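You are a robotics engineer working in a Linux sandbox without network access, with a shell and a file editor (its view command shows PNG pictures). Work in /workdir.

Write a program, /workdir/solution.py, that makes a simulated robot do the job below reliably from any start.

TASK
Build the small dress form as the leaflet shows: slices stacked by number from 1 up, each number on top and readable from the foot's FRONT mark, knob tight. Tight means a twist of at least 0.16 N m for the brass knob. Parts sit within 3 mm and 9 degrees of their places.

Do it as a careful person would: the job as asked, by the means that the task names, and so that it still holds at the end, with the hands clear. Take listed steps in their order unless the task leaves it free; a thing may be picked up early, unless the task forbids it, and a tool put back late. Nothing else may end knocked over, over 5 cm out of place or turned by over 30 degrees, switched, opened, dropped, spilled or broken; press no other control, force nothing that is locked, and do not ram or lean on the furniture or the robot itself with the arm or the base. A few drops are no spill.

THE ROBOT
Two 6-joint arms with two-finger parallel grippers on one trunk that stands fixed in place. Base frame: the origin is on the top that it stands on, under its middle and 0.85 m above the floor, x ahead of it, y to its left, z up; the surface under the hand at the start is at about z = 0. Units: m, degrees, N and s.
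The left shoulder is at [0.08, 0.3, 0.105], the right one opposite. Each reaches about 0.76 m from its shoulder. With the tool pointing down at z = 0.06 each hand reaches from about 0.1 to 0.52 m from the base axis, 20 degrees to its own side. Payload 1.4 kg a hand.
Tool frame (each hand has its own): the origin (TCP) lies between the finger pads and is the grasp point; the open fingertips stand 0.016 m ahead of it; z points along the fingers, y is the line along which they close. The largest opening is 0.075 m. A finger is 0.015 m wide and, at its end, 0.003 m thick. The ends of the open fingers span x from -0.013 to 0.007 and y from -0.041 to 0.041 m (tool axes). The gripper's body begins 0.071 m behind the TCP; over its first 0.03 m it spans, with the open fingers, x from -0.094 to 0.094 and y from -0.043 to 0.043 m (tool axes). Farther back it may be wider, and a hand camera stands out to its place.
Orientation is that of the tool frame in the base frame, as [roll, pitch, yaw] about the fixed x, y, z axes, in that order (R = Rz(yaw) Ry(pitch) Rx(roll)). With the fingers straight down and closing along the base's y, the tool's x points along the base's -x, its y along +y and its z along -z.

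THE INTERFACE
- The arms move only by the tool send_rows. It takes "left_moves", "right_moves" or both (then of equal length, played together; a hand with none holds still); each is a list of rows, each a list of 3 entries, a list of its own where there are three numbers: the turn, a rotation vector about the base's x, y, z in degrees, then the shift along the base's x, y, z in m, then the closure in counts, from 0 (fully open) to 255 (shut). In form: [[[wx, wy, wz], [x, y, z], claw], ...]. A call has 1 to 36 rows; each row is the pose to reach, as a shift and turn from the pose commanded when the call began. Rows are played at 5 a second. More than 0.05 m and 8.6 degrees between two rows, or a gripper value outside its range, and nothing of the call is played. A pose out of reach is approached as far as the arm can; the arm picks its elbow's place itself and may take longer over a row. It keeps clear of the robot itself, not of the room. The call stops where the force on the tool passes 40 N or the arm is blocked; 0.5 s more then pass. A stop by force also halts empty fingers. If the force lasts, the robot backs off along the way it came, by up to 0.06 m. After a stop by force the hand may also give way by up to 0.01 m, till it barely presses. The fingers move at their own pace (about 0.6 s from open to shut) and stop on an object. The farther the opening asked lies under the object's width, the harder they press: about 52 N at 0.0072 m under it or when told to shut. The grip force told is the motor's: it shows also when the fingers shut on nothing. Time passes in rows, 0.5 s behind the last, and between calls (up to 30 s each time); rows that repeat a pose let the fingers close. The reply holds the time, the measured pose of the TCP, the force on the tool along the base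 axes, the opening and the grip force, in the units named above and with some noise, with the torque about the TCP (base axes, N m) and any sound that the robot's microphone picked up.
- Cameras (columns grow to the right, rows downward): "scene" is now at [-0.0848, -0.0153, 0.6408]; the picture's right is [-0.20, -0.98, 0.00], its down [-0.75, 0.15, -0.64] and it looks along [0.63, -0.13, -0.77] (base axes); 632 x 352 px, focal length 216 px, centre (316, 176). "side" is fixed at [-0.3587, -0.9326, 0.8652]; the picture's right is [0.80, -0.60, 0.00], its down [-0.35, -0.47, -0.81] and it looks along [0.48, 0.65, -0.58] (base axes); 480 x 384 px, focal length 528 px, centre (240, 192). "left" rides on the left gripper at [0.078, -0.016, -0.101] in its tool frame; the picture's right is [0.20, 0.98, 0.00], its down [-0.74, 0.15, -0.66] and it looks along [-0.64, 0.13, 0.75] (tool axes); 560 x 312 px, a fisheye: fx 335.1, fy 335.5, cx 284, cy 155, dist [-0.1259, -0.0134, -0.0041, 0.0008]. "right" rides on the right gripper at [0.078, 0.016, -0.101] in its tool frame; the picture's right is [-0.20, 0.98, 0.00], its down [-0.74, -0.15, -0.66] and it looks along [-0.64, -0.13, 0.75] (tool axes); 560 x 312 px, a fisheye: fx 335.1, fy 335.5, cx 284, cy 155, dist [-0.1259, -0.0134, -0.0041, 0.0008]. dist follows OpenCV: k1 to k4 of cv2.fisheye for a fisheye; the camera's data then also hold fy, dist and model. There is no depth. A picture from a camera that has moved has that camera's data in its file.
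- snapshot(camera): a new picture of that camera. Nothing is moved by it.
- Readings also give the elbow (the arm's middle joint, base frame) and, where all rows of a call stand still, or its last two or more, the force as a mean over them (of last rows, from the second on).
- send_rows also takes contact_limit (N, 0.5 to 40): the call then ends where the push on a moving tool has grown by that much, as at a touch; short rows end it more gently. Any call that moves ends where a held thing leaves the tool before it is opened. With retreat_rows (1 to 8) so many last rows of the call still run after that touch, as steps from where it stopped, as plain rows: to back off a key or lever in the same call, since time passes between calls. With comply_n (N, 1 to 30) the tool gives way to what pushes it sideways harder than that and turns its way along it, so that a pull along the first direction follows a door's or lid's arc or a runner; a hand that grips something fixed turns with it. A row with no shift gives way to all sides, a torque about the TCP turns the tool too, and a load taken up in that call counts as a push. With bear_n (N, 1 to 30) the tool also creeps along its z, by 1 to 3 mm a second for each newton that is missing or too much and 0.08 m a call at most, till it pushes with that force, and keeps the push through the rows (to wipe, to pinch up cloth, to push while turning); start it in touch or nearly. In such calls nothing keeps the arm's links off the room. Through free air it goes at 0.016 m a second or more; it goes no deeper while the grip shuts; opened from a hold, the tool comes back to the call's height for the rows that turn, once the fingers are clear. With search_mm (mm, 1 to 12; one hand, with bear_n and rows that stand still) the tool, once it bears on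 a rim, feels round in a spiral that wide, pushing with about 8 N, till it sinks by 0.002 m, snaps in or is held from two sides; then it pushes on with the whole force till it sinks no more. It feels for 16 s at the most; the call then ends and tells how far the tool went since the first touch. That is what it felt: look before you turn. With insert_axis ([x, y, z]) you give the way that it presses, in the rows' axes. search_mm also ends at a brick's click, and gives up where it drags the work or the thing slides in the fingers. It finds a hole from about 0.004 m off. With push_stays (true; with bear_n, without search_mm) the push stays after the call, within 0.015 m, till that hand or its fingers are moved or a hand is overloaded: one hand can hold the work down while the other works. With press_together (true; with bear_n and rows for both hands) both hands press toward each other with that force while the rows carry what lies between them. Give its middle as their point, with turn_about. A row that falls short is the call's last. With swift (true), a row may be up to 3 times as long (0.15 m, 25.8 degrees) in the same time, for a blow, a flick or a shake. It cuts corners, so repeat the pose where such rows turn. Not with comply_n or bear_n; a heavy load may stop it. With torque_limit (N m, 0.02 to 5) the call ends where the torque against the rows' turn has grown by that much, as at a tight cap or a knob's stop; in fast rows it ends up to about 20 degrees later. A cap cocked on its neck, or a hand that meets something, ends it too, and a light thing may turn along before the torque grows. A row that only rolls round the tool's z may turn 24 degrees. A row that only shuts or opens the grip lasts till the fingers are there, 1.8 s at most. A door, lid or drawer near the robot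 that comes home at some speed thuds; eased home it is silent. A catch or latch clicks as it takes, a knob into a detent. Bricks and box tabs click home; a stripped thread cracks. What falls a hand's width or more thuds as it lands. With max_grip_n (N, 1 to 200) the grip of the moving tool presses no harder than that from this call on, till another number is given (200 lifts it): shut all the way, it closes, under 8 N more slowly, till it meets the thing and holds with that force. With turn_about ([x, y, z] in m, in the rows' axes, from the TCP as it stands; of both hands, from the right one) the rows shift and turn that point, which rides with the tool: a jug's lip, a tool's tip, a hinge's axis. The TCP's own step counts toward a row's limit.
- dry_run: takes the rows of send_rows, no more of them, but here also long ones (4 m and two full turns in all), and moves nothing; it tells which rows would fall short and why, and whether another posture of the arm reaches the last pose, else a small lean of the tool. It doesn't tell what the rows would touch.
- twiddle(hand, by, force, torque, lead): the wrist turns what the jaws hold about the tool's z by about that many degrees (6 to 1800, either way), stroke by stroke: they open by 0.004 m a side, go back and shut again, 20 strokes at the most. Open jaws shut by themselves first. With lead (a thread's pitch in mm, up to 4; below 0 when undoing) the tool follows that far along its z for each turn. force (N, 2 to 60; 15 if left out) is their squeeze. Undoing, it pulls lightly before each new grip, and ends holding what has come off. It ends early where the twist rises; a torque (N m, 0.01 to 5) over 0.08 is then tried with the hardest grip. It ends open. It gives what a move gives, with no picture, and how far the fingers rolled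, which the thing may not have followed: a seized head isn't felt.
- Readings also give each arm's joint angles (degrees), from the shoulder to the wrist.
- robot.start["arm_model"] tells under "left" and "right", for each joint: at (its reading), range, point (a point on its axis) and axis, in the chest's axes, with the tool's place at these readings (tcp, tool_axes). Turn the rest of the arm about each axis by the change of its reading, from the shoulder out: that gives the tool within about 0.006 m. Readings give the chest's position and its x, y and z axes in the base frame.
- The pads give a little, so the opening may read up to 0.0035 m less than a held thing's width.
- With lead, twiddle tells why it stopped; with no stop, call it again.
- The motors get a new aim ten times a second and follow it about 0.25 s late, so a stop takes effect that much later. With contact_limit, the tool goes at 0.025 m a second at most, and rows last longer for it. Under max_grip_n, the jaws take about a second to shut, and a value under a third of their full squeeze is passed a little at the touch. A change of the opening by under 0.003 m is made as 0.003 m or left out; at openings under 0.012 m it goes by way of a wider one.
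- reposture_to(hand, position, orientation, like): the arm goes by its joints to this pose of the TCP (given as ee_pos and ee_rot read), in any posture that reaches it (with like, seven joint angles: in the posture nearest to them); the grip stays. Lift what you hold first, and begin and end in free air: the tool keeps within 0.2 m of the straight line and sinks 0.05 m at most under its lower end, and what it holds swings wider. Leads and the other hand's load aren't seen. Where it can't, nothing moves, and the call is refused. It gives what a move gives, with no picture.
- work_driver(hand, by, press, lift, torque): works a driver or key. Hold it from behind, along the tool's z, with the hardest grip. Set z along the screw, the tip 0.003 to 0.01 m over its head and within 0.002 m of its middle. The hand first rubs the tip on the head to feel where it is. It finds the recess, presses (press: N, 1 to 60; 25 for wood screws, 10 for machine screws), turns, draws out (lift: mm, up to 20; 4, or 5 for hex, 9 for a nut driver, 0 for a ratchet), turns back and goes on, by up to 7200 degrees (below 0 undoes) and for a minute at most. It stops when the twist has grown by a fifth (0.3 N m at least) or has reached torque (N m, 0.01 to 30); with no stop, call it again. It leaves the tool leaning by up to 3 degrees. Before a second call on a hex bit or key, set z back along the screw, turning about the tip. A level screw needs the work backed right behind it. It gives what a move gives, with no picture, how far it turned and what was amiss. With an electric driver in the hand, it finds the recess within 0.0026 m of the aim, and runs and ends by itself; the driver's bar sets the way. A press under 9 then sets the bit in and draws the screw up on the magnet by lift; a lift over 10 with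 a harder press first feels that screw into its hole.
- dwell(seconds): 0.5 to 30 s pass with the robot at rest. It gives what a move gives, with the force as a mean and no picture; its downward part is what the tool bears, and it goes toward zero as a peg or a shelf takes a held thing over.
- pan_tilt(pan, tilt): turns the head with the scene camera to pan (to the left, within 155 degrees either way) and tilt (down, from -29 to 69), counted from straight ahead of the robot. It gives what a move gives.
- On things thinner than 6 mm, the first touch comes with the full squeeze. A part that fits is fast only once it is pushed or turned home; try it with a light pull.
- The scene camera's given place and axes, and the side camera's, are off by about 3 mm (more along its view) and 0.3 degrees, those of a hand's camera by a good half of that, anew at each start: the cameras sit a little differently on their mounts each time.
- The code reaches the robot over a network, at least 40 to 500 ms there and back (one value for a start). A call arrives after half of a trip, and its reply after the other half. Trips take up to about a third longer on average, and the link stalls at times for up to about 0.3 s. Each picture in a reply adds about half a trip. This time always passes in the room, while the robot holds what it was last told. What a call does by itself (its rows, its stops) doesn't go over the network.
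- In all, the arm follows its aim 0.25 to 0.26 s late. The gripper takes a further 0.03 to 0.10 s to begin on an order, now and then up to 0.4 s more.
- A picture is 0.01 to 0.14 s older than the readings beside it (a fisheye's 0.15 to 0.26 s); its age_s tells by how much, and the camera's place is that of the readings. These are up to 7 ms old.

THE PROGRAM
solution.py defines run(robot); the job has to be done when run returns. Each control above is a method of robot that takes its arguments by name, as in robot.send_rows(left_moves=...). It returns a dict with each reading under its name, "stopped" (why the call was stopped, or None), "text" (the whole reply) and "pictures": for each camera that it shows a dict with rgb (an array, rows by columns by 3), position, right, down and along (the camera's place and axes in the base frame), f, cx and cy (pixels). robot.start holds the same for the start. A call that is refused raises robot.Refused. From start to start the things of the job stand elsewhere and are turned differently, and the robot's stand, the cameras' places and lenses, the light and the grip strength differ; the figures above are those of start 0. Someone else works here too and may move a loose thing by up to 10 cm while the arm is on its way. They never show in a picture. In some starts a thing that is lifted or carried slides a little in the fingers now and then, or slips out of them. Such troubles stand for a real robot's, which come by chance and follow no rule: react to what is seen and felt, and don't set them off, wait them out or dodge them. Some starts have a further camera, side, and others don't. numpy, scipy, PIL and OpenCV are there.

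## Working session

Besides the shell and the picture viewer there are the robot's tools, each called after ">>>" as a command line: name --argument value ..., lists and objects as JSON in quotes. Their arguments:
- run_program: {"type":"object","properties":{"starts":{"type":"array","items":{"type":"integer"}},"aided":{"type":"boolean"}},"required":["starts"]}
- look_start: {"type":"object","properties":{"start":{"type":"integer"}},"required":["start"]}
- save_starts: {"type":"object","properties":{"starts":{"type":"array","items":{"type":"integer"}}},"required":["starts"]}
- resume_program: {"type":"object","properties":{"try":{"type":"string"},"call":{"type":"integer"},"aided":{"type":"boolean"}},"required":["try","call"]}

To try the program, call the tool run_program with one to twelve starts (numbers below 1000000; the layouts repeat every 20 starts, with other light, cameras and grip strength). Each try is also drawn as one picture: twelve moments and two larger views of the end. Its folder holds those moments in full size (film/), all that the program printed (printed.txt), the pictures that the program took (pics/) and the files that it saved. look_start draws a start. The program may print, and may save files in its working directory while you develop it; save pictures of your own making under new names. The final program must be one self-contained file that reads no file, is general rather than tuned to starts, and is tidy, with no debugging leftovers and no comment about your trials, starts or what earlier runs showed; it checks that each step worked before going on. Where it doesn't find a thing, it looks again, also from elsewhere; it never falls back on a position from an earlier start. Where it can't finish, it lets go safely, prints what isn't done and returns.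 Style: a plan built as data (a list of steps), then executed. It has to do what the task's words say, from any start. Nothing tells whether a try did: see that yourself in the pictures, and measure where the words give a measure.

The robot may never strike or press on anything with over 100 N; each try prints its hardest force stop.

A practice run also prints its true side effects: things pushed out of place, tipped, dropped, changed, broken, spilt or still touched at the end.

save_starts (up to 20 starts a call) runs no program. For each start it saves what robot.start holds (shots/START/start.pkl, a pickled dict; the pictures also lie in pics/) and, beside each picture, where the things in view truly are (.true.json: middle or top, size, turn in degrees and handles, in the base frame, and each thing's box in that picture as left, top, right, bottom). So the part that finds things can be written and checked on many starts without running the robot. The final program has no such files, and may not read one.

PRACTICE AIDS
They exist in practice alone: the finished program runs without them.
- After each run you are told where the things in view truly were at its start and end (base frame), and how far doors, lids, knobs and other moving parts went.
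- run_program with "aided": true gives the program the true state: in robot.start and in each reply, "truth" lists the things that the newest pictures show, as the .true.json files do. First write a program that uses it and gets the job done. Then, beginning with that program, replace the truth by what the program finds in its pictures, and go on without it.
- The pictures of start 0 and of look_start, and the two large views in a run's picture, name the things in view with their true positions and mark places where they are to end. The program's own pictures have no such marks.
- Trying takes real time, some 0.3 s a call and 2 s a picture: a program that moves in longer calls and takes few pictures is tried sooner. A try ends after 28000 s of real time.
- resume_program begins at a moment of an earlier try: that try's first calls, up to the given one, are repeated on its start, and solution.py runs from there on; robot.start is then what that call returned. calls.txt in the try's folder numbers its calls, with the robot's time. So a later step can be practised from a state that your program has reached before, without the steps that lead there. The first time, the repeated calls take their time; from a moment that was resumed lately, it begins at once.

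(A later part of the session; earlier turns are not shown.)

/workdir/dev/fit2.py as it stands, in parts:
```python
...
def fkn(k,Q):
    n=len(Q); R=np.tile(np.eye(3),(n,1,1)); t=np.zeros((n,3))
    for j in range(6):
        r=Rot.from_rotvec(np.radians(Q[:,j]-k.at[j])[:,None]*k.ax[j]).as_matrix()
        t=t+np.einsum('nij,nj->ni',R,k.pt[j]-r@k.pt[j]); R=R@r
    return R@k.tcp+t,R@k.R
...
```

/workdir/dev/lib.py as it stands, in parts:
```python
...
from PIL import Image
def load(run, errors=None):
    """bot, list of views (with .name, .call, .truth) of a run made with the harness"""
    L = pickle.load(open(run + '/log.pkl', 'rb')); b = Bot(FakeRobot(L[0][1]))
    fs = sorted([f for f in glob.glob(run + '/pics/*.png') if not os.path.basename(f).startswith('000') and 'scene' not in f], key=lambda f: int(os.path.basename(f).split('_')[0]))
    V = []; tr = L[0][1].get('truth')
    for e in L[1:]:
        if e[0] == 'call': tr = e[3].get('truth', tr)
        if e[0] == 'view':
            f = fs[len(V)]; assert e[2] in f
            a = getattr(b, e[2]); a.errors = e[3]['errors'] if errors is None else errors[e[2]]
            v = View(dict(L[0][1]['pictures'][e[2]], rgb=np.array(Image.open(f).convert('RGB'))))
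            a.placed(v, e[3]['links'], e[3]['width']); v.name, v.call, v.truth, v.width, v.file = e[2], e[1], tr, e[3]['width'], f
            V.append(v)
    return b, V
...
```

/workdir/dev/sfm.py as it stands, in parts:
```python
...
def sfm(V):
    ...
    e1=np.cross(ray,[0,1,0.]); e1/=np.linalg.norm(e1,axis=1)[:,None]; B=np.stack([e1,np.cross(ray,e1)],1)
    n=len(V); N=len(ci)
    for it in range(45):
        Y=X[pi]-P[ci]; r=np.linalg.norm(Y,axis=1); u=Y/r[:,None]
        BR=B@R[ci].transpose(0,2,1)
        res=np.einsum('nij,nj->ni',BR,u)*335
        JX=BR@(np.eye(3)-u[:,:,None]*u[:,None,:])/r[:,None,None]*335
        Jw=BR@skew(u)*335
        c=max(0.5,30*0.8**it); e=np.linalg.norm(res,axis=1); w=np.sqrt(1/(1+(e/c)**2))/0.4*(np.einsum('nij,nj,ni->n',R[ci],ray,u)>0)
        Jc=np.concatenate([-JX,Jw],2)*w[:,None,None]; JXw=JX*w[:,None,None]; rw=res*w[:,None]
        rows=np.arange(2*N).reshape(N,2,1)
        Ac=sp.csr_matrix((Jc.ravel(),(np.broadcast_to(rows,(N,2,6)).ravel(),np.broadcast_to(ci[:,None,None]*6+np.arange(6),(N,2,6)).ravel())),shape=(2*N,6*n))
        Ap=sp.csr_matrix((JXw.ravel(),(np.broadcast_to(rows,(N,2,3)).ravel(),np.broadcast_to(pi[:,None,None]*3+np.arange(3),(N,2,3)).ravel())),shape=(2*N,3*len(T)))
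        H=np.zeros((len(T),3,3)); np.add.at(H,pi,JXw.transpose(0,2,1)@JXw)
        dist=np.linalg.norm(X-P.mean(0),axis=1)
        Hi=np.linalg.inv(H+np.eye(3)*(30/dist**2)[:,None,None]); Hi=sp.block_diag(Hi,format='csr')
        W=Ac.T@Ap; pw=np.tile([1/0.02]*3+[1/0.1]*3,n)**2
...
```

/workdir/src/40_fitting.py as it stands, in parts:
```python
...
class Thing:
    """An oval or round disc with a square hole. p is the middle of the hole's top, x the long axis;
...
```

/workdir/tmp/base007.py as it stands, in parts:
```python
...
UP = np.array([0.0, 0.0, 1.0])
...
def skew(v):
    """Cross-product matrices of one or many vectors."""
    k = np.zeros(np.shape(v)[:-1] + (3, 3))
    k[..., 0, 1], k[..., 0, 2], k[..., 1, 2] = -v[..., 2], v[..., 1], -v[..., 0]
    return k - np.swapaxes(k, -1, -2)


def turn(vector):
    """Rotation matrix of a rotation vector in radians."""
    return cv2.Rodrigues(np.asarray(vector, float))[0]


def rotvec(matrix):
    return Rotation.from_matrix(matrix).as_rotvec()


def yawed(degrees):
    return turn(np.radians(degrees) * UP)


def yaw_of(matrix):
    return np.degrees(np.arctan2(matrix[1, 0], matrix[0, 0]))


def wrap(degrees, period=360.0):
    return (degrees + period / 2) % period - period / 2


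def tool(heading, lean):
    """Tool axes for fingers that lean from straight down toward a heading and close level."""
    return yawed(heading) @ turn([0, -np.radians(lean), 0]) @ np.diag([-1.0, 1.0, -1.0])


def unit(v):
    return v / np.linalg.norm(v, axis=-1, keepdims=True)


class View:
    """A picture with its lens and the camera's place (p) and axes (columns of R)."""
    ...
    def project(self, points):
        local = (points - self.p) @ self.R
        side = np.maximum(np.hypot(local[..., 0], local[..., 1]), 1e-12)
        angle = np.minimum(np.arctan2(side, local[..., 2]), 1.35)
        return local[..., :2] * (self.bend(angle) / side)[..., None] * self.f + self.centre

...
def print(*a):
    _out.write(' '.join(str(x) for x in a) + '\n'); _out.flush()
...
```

```bash
cd /workdir && cat > src/20_arm.py <<'EOF'
# ---------------------------------------------------------------- the arms

JOINTS = [0, 1, 3, 4, 5, 6]
FRICTION = np.array([0.48, 1.05, 1.05, 1.15, 1.0, 0.85])      # degrees that a joint trails its aim
PLAY = np.array([0.17, 0.057, 0.017, 0.02, 0.11, 0.074])      # degrees that a link trails its motor
SAG = np.array([0.0, 0.05, 0.08, 0.15, 0.45, 0.0])            # degrees per N m of weight
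STIFFNESS = np.radians([80.0, 80.0, 80.0, 10.0, 10.0, 10.0])  # N m per degree
ROCKING = np.array([1, -1, 1, -1, 1, 1]) * FRICTION
OPEN = 0.075

# What calibration finds: joint offsets (degrees), the camera's shift (mm) and turn (degrees) on its
# mount, and the arm's shift (mm) and tilt (degrees) on the trunk; usual values and their spread.
ERROR_MEAN = np.r_[np.zeros(15), 0.1, -1.1]
ERROR_SPREAD = np.array([0.4] + [2.0] * 5 + [1.5] * 3 + [0.2] * 3 + [20.0] * 3 + [0.2] * 2)

# Balls (x, y, z, radius) that cover the hand, in tool axes; a finger's y counts from its pad.
FINGER = np.array([[0, 2, 10, 6], [-3, 4, -3, 8], [-6, 6, -18, 11], [-20, 6, -22, 10], [-8, 10, -38, 14],
                   [-32, 10, -40, 14], [-10, 14, -58, 17], [-42, 14, -58, 17], [-75, 14, -60, 16]]) * 1e-3
PALM = np.array([[-15, -22, -82, 23], [-15, 22, -82, 23], [-72, -22, -84, 23], [-72, 22, -84, 23],
                 [-44, 0, -110, 34], [-44, 0, -145, 34], [-44, 0, -180, 34],
                 [15, 8, -120, 14], [50, 13, -117, 14], [88, 18, -112, 18]]) * 1e-3

# Corners of what the hand hides from its own camera.
FINGER_HULL = np.array([[6, 0, 16], [6, 3, 16], [-7, 0, 16], [-7, 3, 16], [7, 0, -60], [7, 29, -52], [7, 29, -62],
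                        [-55, 0, -43], [-60, 24, -48], [-80, 0, -60], [-90, 24, -60]]) * 1e-3
PALM_HULL = np.array([[x, y, z] for x in (8, -90) for y in (-50, 50) for z in (-66, -95)]) * 1e-3


class Trouble(Exception):
    """A step did not work."""


class Chain:
    """Kinematics of six joints, given by their axes at the angles zero."""

    def __init__(self, zero, points, axes, tcp, tool_axes):
        self.zero, self.points, self.axes, self.tcp, self.tool_axes = zero, points, axes, tcp, tool_axes

    def corrected(self, errors):
        tilt = turn(np.radians([errors[15], errors[16], 0]))
        shift = self.points[0] - tilt @ self.points[0] + errors[12:15] * 1e-3
        return Chain(self.zero - errors[:6], self.points @ tilt.T + shift, self.axes @ tilt.T,
                     tilt @ self.tcp + shift, tilt @ self.tool_axes)

    def frames(self, q):
        """Tool pose, joint axes and points on them at joint angles q."""
        R, t, axes, points = np.eye(3), np.zeros(3), [], []
        for axis, point, angle in zip(self.axes, self.points, np.radians(q - self.zero)):
            axes.append(R @ axis)
            points.append(R @ point + t)
            step = turn(axis * angle)
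            t, R = t + R @ (point - step @ point), R @ step
        return R @ self.tcp + t, R @ self.tool_axes, np.array(axes), np.array(points)

    def forward(self, q):
        return self.frames(q)[:2]

    def solve(self, p, R, q=None):
        """Joint angles of a tool pose, or None where there are none."""
        if q is None:
            reach, upward = p - 0.17 * R[:, 2] - self.points[0], np.sign(self.axes[0, 2])
            q = np.array([np.degrees(np.arctan2(reach[1], reach[0])) * upward, 5, 90, 55, 90, 0.0])
            q[5] = np.sign(self.axes[5, 2]) * wrap(yaw_of(R @ self.forward(q)[1].T))
        for _ in range(25):
            at, turned, axes, points = self.frames(q)
            error = np.r_[p - at, 0.2 * rotvec(R @ turned.T)]
            if np.abs(error).max() < 2e-6:
                return q
            jacobian = np.vstack([np.cross(axes, at - points).T, 0.2 * axes.T])
            step = np.degrees(np.linalg.solve(jacobian.T @ jacobian + 1e-6 * np.eye(6), jacobian.T @ error))
            q = q + step * min(1.0, 25.0 / np.abs(step).max())
        return None


class Arm:
    """One arm: its calibration, and moves given as true poses of the tool."""

    def __init__(self, bot, name):
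        self.bot, self.name = bot, name
        model, chest = bot.reading["arm_model"][name], np.array(bot.reading["chest position"])
        self.model = Chain(np.array(model["at"])[JOINTS], np.array(model["point"])[JOINTS] + chest,
                           unit(np.array(model["axis"])[JOINTS]), np.array(model["tcp"]) + chest,
                           Rotation.from_matrix(np.array(model["tool_axes"]).T).as_matrix())
        self.limits = np.array(model["range"])[JOINTS]
        self.side = np.sign(self.model.points[0, 1])
        p, R = self.read_pose()
        camera = View(bot.reading["pictures"][name])
        self.mount = R.T @ (camera.p - p), R.T @ camera.R
        self.claw, self.load = 0, 0.0
        self.command = self.motors()
        self.aim = self.joints()
        self.anchor = self.aim, p
        self.correct(ERROR_MEAN)

    def correct(self, errors):
        self.errors, self.true = errors, self.model.corrected(errors)

    def room(self, q):
        """Degrees left to the nearest joint limit."""
        return -np.inf if q is None else min((q - self.limits[:, 0]).min(), (self.limits[:, 1] - q).min())

    def balls(self, q, width=OPEN):
        """Balls (x, y, z, radius) that cover the hand and the arm."""
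        p, R, axes, points = self.true.frames(q)
        finger = FINGER + [0, width / 2, 0, 0]
        hand = np.vstack([finger, finger * [1, -1, 1, 1], PALM * [1, -self.side, 1, 1]])
        forearm = np.linspace(points[2], points[3], 6)
        links = np.vstack([points[4] - 0.02 * axes[4], forearm, np.linspace(points[2], points[1], 6)[1:4]])
        return np.vstack([np.c_[p + hand[:, :3] @ R.T, hand[:, 3]], np.c_[links, np.full(len(links), 0.052)]])

    def weight(self, q):
        """Torque of the arm's own weight about each joint."""
        p, R, axes, points = self.model.frames(q)
        masses = [(1, 1.3, (points[1] + points[2]) / 2), (2, 0.9, (points[2] + points[3]) / 2),
                  (3, 0.45, points[4]), (5, 0.9, p - R @ [0.044, 0, 0.1])]
        return sum((np.arange(6) <= joint) * (axes * np.cross(centre - points, -9.81 * mass * UP)).sum(1)
                   for joint, mass, centre in masses)

    def effort(self, q, force, at=(0, 0, 0), torque=(0, 0, 0)):
        """Degrees to add to the joints' aims so that a point of the tool exerts a force and a torque."""
        p, R, axes, points = self.true.frames(q)
        return (np.cross(axes, p + R @ at - points) @ force + axes @ torque) / STIFFNESS

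    def read_pose(self):
        reading = self.bot.reading
        return (np.array(reading[self.name + "_ee_pos"]),
                Rotation.from_euler("xyz", reading[self.name + "_ee_rot"], degrees=True).as_matrix())

    def motors(self):
        rough = np.array(self.bot.reading[self.name + "_joint angles"])[JOINTS]
        fine = self.model.solve(*self.read_pose(), rough)
        return fine if fine is not None and np.abs(fine - rough).max() < 0.6 else rough

    def joints(self):
        """Joint angles behind the gears."""
        q = self.motors()
        return q + SAG * self.weight(q) - PLAY * np.clip((self.command - q) / FRICTION, -1, 1)

    def pose(self):
        return self.true.forward(self.joints())

    def width(self):
        return self.bot.reading[self.name + "_gripper_width"]

    def camera(self, q, errors):
        p, R = self.model.corrected(errors).forward(q)
        return p + R @ (self.mount[0] + errors[6:9] * 1e-3), R @ turn(np.radians(errors[9:12])) @ self.mount[1]

    def send(self, commands, **options):
        """Play motor angles as rows; False if the robot stopped short."""
        rows, last = [], self.command
        for q in commands:
            q = np.clip(q, self.limits[:, 0] + 0.3, self.limits[:, 1] - 0.3)
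            (p0, R0), (p1, R1) = self.model.forward(last), self.model.forward(q)
            count = int(max(np.linalg.norm(p1 - p0) / 0.045, np.degrees(np.linalg.norm(rotvec(R1 @ R0.T))) / 8)) + 1
            rows += list(np.linspace(last, q, count + 1)[1:])
            last = q
        for batch in np.array_split(rows, (len(rows) + 35) // 36):
            p0, R0 = self.model.forward(self.command)
            moves = [[np.degrees(rotvec(R @ R0.T)).tolist(), (p - p0).tolist(), self.claw]
                     for p, R in map(self.model.forward, batch)]
            reply = self.bot.call("send_rows", **{self.name + "_moves": moves}, **options)
            self.command = batch[-1]
            if reply["stopped"] or any("out of reach" in key for key in reply):
                self.command = self.motors()
                self.aim = self.joints()
                return False
        return True

    def play(self, aims, extras):
        """Run through joint aims, each with an extra in degrees, bearing the load in the hand."""
        commands = [q - SAG * self.weight(q) + self.effort(q, self.load * UP) + extra for q, extra in zip(aims, extras)]
        if not self.send(commands):
            raise Trouble("the %s arm was stopped" % self.name)
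        self.aim = aims[-1]

    def line(self, p, R, step, start=None):
        """Joint aims along a straight line of the tool, step metres a row."""
        q = self.aim if start is None else start
        p0, R0 = self.true.forward(q)
        spin = rotvec(R @ R0.T)
        count = int(max(np.linalg.norm(p - p0) / step, np.linalg.norm(spin) * 0.22 / step)) + 1
        aims = []
        for share in np.arange(1, count + 1) / count:
            q = self.true.solve(p0 + (p - p0) * share, turn(spin * share) @ R0, q)
            if q is None:
                raise Trouble("the %s hand cannot reach" % self.name)
            aims.append(q)
        return aims

    def follow(self, aims, settle=False):
        """Run through aims, leading each joint by its friction; settle rocks the friction out at the end."""
        lead, extras, last = np.zeros(6), [], self.aim
        for q in aims:
            lead = np.clip(lead + (q - last) * 6, -FRICTION, FRICTION)
            extras.append(lead)
            last = q
        extras += [0.85 * lead, 0.7 * lead]
        if settle:
            extras += rocking(np.linspace(1.3, 0.55, 18)) + [np.zeros(6)]
        self.play(list(aims) + [last] * (len(extras) - len(aims)), extras)

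    def move(self, p, R, step=0.03, settle=False):
        self.follow(self.line(p, R, step), settle)

    def grip(self, width, rows=3, **options):
        """Open or shut the fingers where the hand is."""
        self.claw = int(round(255 * (1 - min(width, OPEN) / OPEN)))
        self.send([self.command] * rows, **options)
        return self.width()

    def look(self):
        view = View(self.bot.call("snapshot", camera=self.name)["pictures"][self.name])
        return self.placed(view, self.joints(), self.width())

    def placed(self, view, q, width):
        """A view of this hand's camera with its calibrated place and the fingers masked."""
        view.joints, (view.p, view.R) = q, self.camera(q, self.errors)
        p, R = self.true.forward(q)
        finger = FINGER_HULL + [0, width / 2, 0]
        for corners in (finger, finger * [1, -1, 1], PALM_HULL):
            corners = np.linspace(corners[:, None], corners[None], 5).reshape(-1, 3)
            cv2.fillConvexPoly(view.free, cv2.convexHull(view.project(p + corners @ R.T).astype(np.int32)), 0)
        view.free = cv2.erode(view.free, np.ones((9, 9)))
        return view


def rocking(sizes):
    """Extras that rock every joint to and fro by so many times its friction."""
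    return [(-1) ** (i // 2) * size * ROCKING for i, size in enumerate(sizes)]


class Bot:
    """The robot with its latest readings."""

    def __init__(self, robot):
        self.robot, self.reading = robot, robot.start
        self.left, self.right = Arm(self, "left"), Arm(self, "right")

    def call(self, control, **arguments):
        reply = getattr(self.robot, control)(**arguments)
        if "left_ee_pos" in reply:
            self.reading = reply
        return reply


EOF
cat > src/30_calibration.py <<'EOF'
# ---------------------------------------------------------------- calibration

POSE_SPREAD = np.r_[[0.0004] * 3, np.radians([0.08] * 3)]     # how well a camera follows the kinematics
ANCHOR_SPREAD = 0.0007                                        # how well the first reading tells the tool's place


def feature_tracks(views):
    """Features seen in three or more views, as arrays of view number, track number and ray."""
    sift, rays, marks = cv2.SIFT_create(1000, contrastThreshold=0.012), [], []
    for view in views:
        free = cv2.erode(view.free * (cv2.blur(view.rgb.max(2), (15, 15)) > 12), np.ones((5, 5)))
        keys, described = sift.detectAndCompute(cv2.cvtColor(view.rgb, cv2.COLOR_RGB2GRAY), free)
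        rays.append(view.rays(np.array([key.pt for key in keys]) - 0.25))
        marks.append(np.sqrt(described / described.sum(1, keepdims=True)))
    first = np.cumsum([0] + [len(r) for r in rays])
    links = []
    for i, j in zip(*np.triu_indices(len(views), 1)):
        alike = marks[i] @ marks[j].T
        best = alike.argmax(1)
        gaps = np.sqrt(np.maximum(1 - np.partition(alike, -2, axis=1)[:, -2:], 0))
        a = np.flatnonzero((gaps[:, 1] < 0.75 * gaps[:, 0]) & (alike.argmax(0)[best] == np.arange(len(best))))
        across = unit(np.cross(views[j].p - views[i].p, rays[i][a] @ views[i].R.T))
        a = a[np.abs((across * (rays[j][best[a]] @ views[j].R.T)).sum(1)) < 0.15]
        if len(a) < 15:
            continue
        flat = [ray[:, :2] / ray[:, 2:] for ray in (rays[i][a], rays[j][best[a]])]
        agree = cv2.findEssentialMat(*flat, np.eye(3), cv2.USAC_ACCURATE, 0.999, 0.003)[1]
        if agree is not None and agree.sum() >= max(14, 0.4 * len(a)):
            links.append(np.c_[first[i] + a, first[j] + best[a]][agree[:, 0] > 0])
    links = np.vstack(links)
    graph = sparse.coo_matrix((np.ones(len(links)), links.T), shape=(first[-1], first[-1]))
    track = connected_components(graph, directed=False)[1]
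    seen_in = np.repeat(np.arange(len(views)), np.diff(first))
    size = np.bincount(track)
    distinct = np.bincount(np.unique(np.c_[track, seen_in], axis=0)[:, 0])
    keep = ((size >= 3) & (size == distinct))[track]
    return seen_in[keep], np.unique(track[keep], return_inverse=True)[1], np.vstack(rays)[keep]


def summed(index, values):
    total = np.zeros((index.max() + 1,) + values.shape[1:])
    np.add.at(total, index, values)
    return total


def kinematic_terms(arm, views, errors):
    """How far views, first reading and errors are from what is expected, in spreads, view by view."""
    gaps = []
    for view in views:
        p, R = arm.camera(view.joints, errors)
        gaps.append(np.r_[view.p - p, rotvec(view.R @ R.T)] / POSE_SPREAD)
    anchor = arm.model.corrected(errors).forward(arm.anchor[0])[0] - arm.anchor[1] + [0.0005, 0, 0.0005]
    return np.r_[np.ravel(gaps), anchor / ANCHOR_SPREAD, (errors - ERROR_MEAN) / ERROR_SPREAD]


def calibrate(arm, views):
    """Fit the arm's errors and the views' poses to the features in them, by bundle adjustment."""
    seen, track, ray = feature_tracks(views)
    n, errors = len(views), arm.errors
    p, R = np.array([view.p for view in views]), np.array([view.R for view in views])
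    way = np.einsum("nij,nj->ni", R[seen], ray)
    off_ray = 1.001 * np.eye(3) - way[:, :, None] * way[:, None, :]
    points = np.linalg.solve(summed(track, off_ray), summed(track, off_ray @ (p[seen] + 0.6 * way)[..., None]))[..., 0]
    first = unit(np.cross(ray, [0, 1.0, 0]))
    across = np.stack([first, np.cross(ray, first)], 1) * views[0].f[0]
    for step in range(32):
        distance = np.linalg.norm(points[track] - p[seen], axis=1)
        way = (points[track] - p[seen]) / distance[:, None]
        basis = across @ R[seen].transpose(0, 2, 1)
        miss = np.einsum("nij,nj->ni", basis, way)
        ahead = np.einsum("nij,nj,ni->n", R[seen], ray, way) > 0
        blur = max(0.5, 20 * 0.8 ** step)
        weight = ahead / (0.64 * (blur ** 2 + (miss ** 2).sum(1)))
        by_point = basis @ (np.eye(3) - way[:, :, None] * way[:, None, :]) / distance[:, None, None]
        by_camera = np.concatenate([-by_point, basis @ skew(way)], 2)
        point_t, camera_t = (d.transpose(0, 2, 1) * weight[:, None, None] for d in (by_point, by_camera))
        point_h, point_g = summed(track, point_t @ by_point), summed(track, point_t @ miss[..., None])
        point_h += np.eye(3) * (3 / ((points - p.mean(0)) ** 2).sum(1))[:, None, None]
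        inverse = np.linalg.inv(point_h)
        mixed = np.zeros((len(points), n, 6, 3))
        mixed[track, seen] = camera_t @ by_point
        mixed = mixed.reshape(len(points), 6 * n, 3)
        reduced = mixed @ inverse

        gaps = kinematic_terms(arm, views, errors)
        if step % 8 == 0:
            by_error = [kinematic_terms(arm, views, errors + 0.01 * e) - gaps for e in np.eye(len(errors))]
            slope = np.c_[np.eye(len(gaps), 6 * n) / np.tile(POSE_SPREAD, n), 100 * np.transpose(by_error)]
        trust = np.ones(len(gaps))
        trust[:6 * n] = np.repeat(1 / np.sqrt(1 + (gaps[:6 * n].reshape(n, 6) ** 2).mean(1) / 2), 6)
        h, g = slope.T @ (trust[:, None] * slope), slope.T @ (trust * gaps)
        h[:6 * n, :6 * n] -= np.tensordot(reduced, mixed, ([0, 2], [0, 2]))
        g[:6 * n] -= (reduced @ point_g).sum(0)[:, 0]
        for i in range(n):
            own, mine = slice(6 * i, 6 * i + 6), seen == i
            h[own, own] += (camera_t[mine] @ by_camera[mine]).sum(0)
            g[own] += (camera_t[mine] @ miss[mine, :, None]).sum(0)[:, 0]
        change = -np.linalg.solve(h, g)
        points = points - (inverse @ (point_g + (change[:6 * n] @ mixed)[..., None]))[..., 0]
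        errors, change = errors + change[6 * n:], change[:6 * n].reshape(n, 6)
        p, R = p + change[:, :3], Rotation.from_rotvec(change[:, 3:]).as_matrix() @ R
        for view, place, axes in zip(views, p, R):
            view.p, view.R = place, axes
    arm.correct(errors)
    return np.linalg.inv(h)[6 * n:, 6 * n:], np.sum(np.linalg.norm(miss, axis=1) < 1)


EOF
python3 - <<'EOF'
s=open('dev/lib.py').read()
s=s.replace("a.errors = e[3]['errors'] if errors is None else errors[e[2]]","a.correct((e[3]['errors'] if len(e[3]['errors']) > 12 and not raw else ERROR_MEAN) if errors is None else errors[e[2]])").replace("def load(run, errors=None)","def load(run, errors=None, raw=False)")
open('dev/lib.py','w').write(s)
EOF
cat > dev/t12.py <<'EOF'
import lib,time
from lib import *
def check(b,a,W,skip=()):
    A=[];B=[]
    for i,t in enumerate(b.robot.start['truth'][3:]):
        if t['centre'][1]*a.side<0 or i in skip: continue
        th=Thing('s',*t['size']); th.p=np.array(t['centre']); th.R=yawed(t['yaw']); th.p[2]=t['foot_top_z'][1]
        f=fit(th,W,[.01,.01,.01,0,0,.1,0,0,0,.004,0],(10,8,6,4)); f=fit(f,W,[.01,.01,.01,0,0,.1,0,0,.001,.01,0],(4,3,2))
        if f.support>.85: A.append(f.p+f.R[:,1]*f.bulge); B.append(th.p)
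    A=np.array(A);B=np.array(B); a0,b0=A.mean(0),B.mean(0)
    G=Rotation.align_vectors(B-b0,A-a0)[0].as_matrix(); s=np.sqrt(((B-b0)**2).sum()/((A-a0)**2).sum())
    return 'n %d rot %s scale %.4f shift %s'%(len(A),np.degrees(rotvec(G)),s,(b0-a0)*1e3)
if __name__=='__main__':
  for run in ('runs/008_start13','runs/008_start10','runs/008_start16','runs/008_start7'):
    b,V=load(run)
    for a in (b.right,b.left):
      for sl in (slice(0,36),slice(0,14)):
        a.correct(ERROR_MEAN); W=[v for v in V if v.name==a.name][sl]
        for v in W: v.p,v.R=a.camera(v.joints,a.errors)
        t=time.time(); C,n=calibrate(a,W); t=time.time()-t
        g=kinematic_terms(a,W,a.errors)[:6*len(W)].reshape(-1,6)*POSE_SPREAD
        print(run[-2:],a.name,len(W),n,'%.0fs'%t,a.errors,'\n      res',g.std(0)*([1e3]*3+[57.3]*3),check(b,a,W,(4,) if run[-1]=='7' else ()))
  print(np.sqrt(np.diag(C)))
EOF
time python3 dev/t12.py
```

```text
13 right 36 2124 5s [ 0.01  0.5  -0.36  0.38  0.87 -0.13 -1.05 -0.33 -1.19 -0.04 -0.19  0.01  2.06  2.73 -2.28  0.1  -1.1 ] 
      res [0.31 0.32 0.2  0.05 0.06 0.07] n 5 rot [-0.04 -0.32  0.23] scale 0.9983 shift [ 0.53 -0.53 -1.68]
13 right 14 402 2s [ 0.01  0.22 -0.07  0.15  0.87 -0.13 -1.45 -0.25 -2.37 -0.03 -0.17  0.    2.27  2.72 -2.59  0.1  -1.1 ] 
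      res [0.22 0.19 0.08 0.05 0.05 0.04] n 5 rot [-0.14 -0.2   0.21] scale 0.9989 shift [ 0.18 -0.62 -2.16]
13 left 36 2903 5s [ 0.   -0.22  0.31  3.5  -0.72 -4.53 -0.96  1.18  0.02  0.12 -0.21  0.01 17.8  -1.46 -6.51  0.1  -1.09] 
      res [0.33 0.37 0.26 0.06 0.1  0.09] n 8 rot [0.29 0.16 0.31] scale 1.0025 shift [-0.08 -0.75 -0.35]
13 left 14 556 2s [ 0.    0.04  0.27  3.65 -0.84 -4.39 -1.06  1.13  0.69  0.11 -0.3   0.01 18.18 -1.01 -5.47  0.1  -1.1 ] 
      res [0.2  0.3  0.18 0.03 0.06 0.08] n 8 rot [ 0.53 -0.14  0.22] scale 1.0048 shift [ 0.37 -0.58 -0.75]
10 right 36 2362 5s [ 0.01  0.36 -0.17  0.19  2.02  0.81  0.35  2.07 -4.16  0.04 -0.19 -0.07  1.99  5.3  -2.24  0.1  -1.1 ] 
      res [0.32 0.31 0.18 0.05 0.08 0.09] n 5 rot [ 0.17 -0.23  0.51] scale 0.9985 shift [ 0.52 -1.04 -1.17]
10 right 14 509 1s [ 0.01  0.32 -0.44  0.4   1.95  0.85  0.62  2.17 -4.57  0.09 -0.22 -0.07  1.82  5.04 -3.61  0.1  -1.1 ] 
      res [0.3  0.19 0.12 0.05 0.06 0.06] n 5 rot [ 0.06 -0.23  0.52] scale 0.9972 shift [ 0.66 -1.12 -1.11]
10 left 36 2478 4s [ 0.01  0.37 -0.65 -1.56  1.43  0.68  1.78 -1.34 -3.52  0.11 -0.22  0.04 -7.27 -3.44 -2.74  0.1  -1.1 ] 
      res [0.31 0.24 0.22 0.05 0.07 0.08] n 8 rot [-0.1   0.06 -0.43] scale 1.0002 shift [ 0.11  1.32 -0.23]
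10 left 14 459 1s [ 0.01  0.24 -1.   -1.13  1.43  0.64  1.35 -1.52 -2.84  0.11 -0.2   0.04 -6.83 -3.46 -5.05  0.1  -1.1 ] 
      res [0.28 0.2  0.21 0.04 0.06 0.07] n 8 rot [-0.17 -0.02 -0.4 ] scale 1.0006 shift [-0.23  1.26  0.58]
16 right 36 2373 4s [-0.01  0.47  0.04  1.09 -0.22  2.26 -2.11 -0.39 -0.2  -0.19 -0.02  0.03  6.55 -2.15 -1.73  0.1  -1.1 ] 
      res [0.39 0.37 0.18 0.05 0.09 0.08] n 5 rot [-0.1  -0.29 -0.09] scale 0.9981 shift [ 1.03  0.67 -1.53]
16 right 14 465 1s [-0.01  0.17  0.04  1.11 -0.24  2.37 -2.04 -0.31 -1.33 -0.13 -0.05  0.03  6.7  -2.29 -3.41  0.1  -1.1 ] 
      res [0.2  0.2  0.17 0.04 0.08 0.04] n 5 rot [-0.36 -0.08 -0.08] scale 0.9968 shift [ 0.82  0.63 -1.68]
16 left 36 2343 4s [-0.    0.6  -0.71 -0.57  0.75  3.2  -0.6   0.3  -0.67 -0.16 -0.16 -0.04 -3.43  0.39 -2.28  0.1  -1.1 ] 
      res [0.32 0.27 0.24 0.06 0.07 0.09] n 8 rot [-0.04  0.03 -0.33] scale 1.0000 shift [ 0.36  0.64 -1.  ]
16 left 14 475 1s [-0.    0.6  -1.15 -0.05  0.82  3.3  -0.77  0.21 -0.05 -0.1  -0.14 -0.04 -3.01  0.24 -4.3   0.1  -1.1 ] 
      res [0.27 0.19 0.2  0.04 0.06 0.09] n 8 rot [-0.02 -0.11 -0.4 ] scale 1.0008 shift [ 0.28  0.62 -0.56]
t7 right 36 1826 4s [-0.01  0.04 -0.58  4.86 -0.94  0.54 -0.4  -0.09 -1.51  0.05 -0.04  0.01 20.03 -2.77 -9.78  0.1  -1.09] 
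      res [0.43 0.32 0.24 0.07 0.08 0.07] n 5 rot [-0.01  0.39 -0.26] scale 0.9987 shift [-1.    0.83  0.67]
t7 right 14 386 1s [-0.01  0.2  -0.34  4.55 -0.85  0.69 -0.9  -0.26 -2.89  0.02 -0.02  0.01 19.6  -2.62 -7.85  0.1  -1.09] 
      res [0.3  0.25 0.1  0.05 0.07 0.04] n 5 rot [ 0.02  0.23 -0.12] scale 1.0003 shift [-0.78  0.95 -1.45]
t7 left 36 2658 4s [-0.01 -0.15 -0.49  1.5  -0.61  2.35 -2.8  -0.88  0.16  0.12 -0.18  0.02  6.25  3.53 -7.31  0.1  -1.1 ] 
      res [0.35 0.28 0.18 0.05 0.08 0.08] n 7 rot [0.01 0.33 0.09] scale 1.0009 shift [-0.72 -0.46 -0.36]
t7 left 14 507 1s [-0.01 -0.04 -0.69  1.66 -0.51  2.55 -2.45 -0.81  0.54  0.17 -0.22  0.02  6.12  3.39 -7.55  0.1  -1.1 ] 
      res [0.27 0.24 0.16 0.03 0.06 0.07] n 7 rot [-0.04  0.21 -0.06] scale 1.0006 shift [-0.3  -0.7  -0.28]
[0.4  0.24 0.35 0.31 0.09 0.22 0.42 0.45 0.81 0.06 0.08 0.19 0.9  2.42 2.23 0.2  0.2 ]
real	1m11.286s
user	1m38.527s
sys	0m2.085s
```

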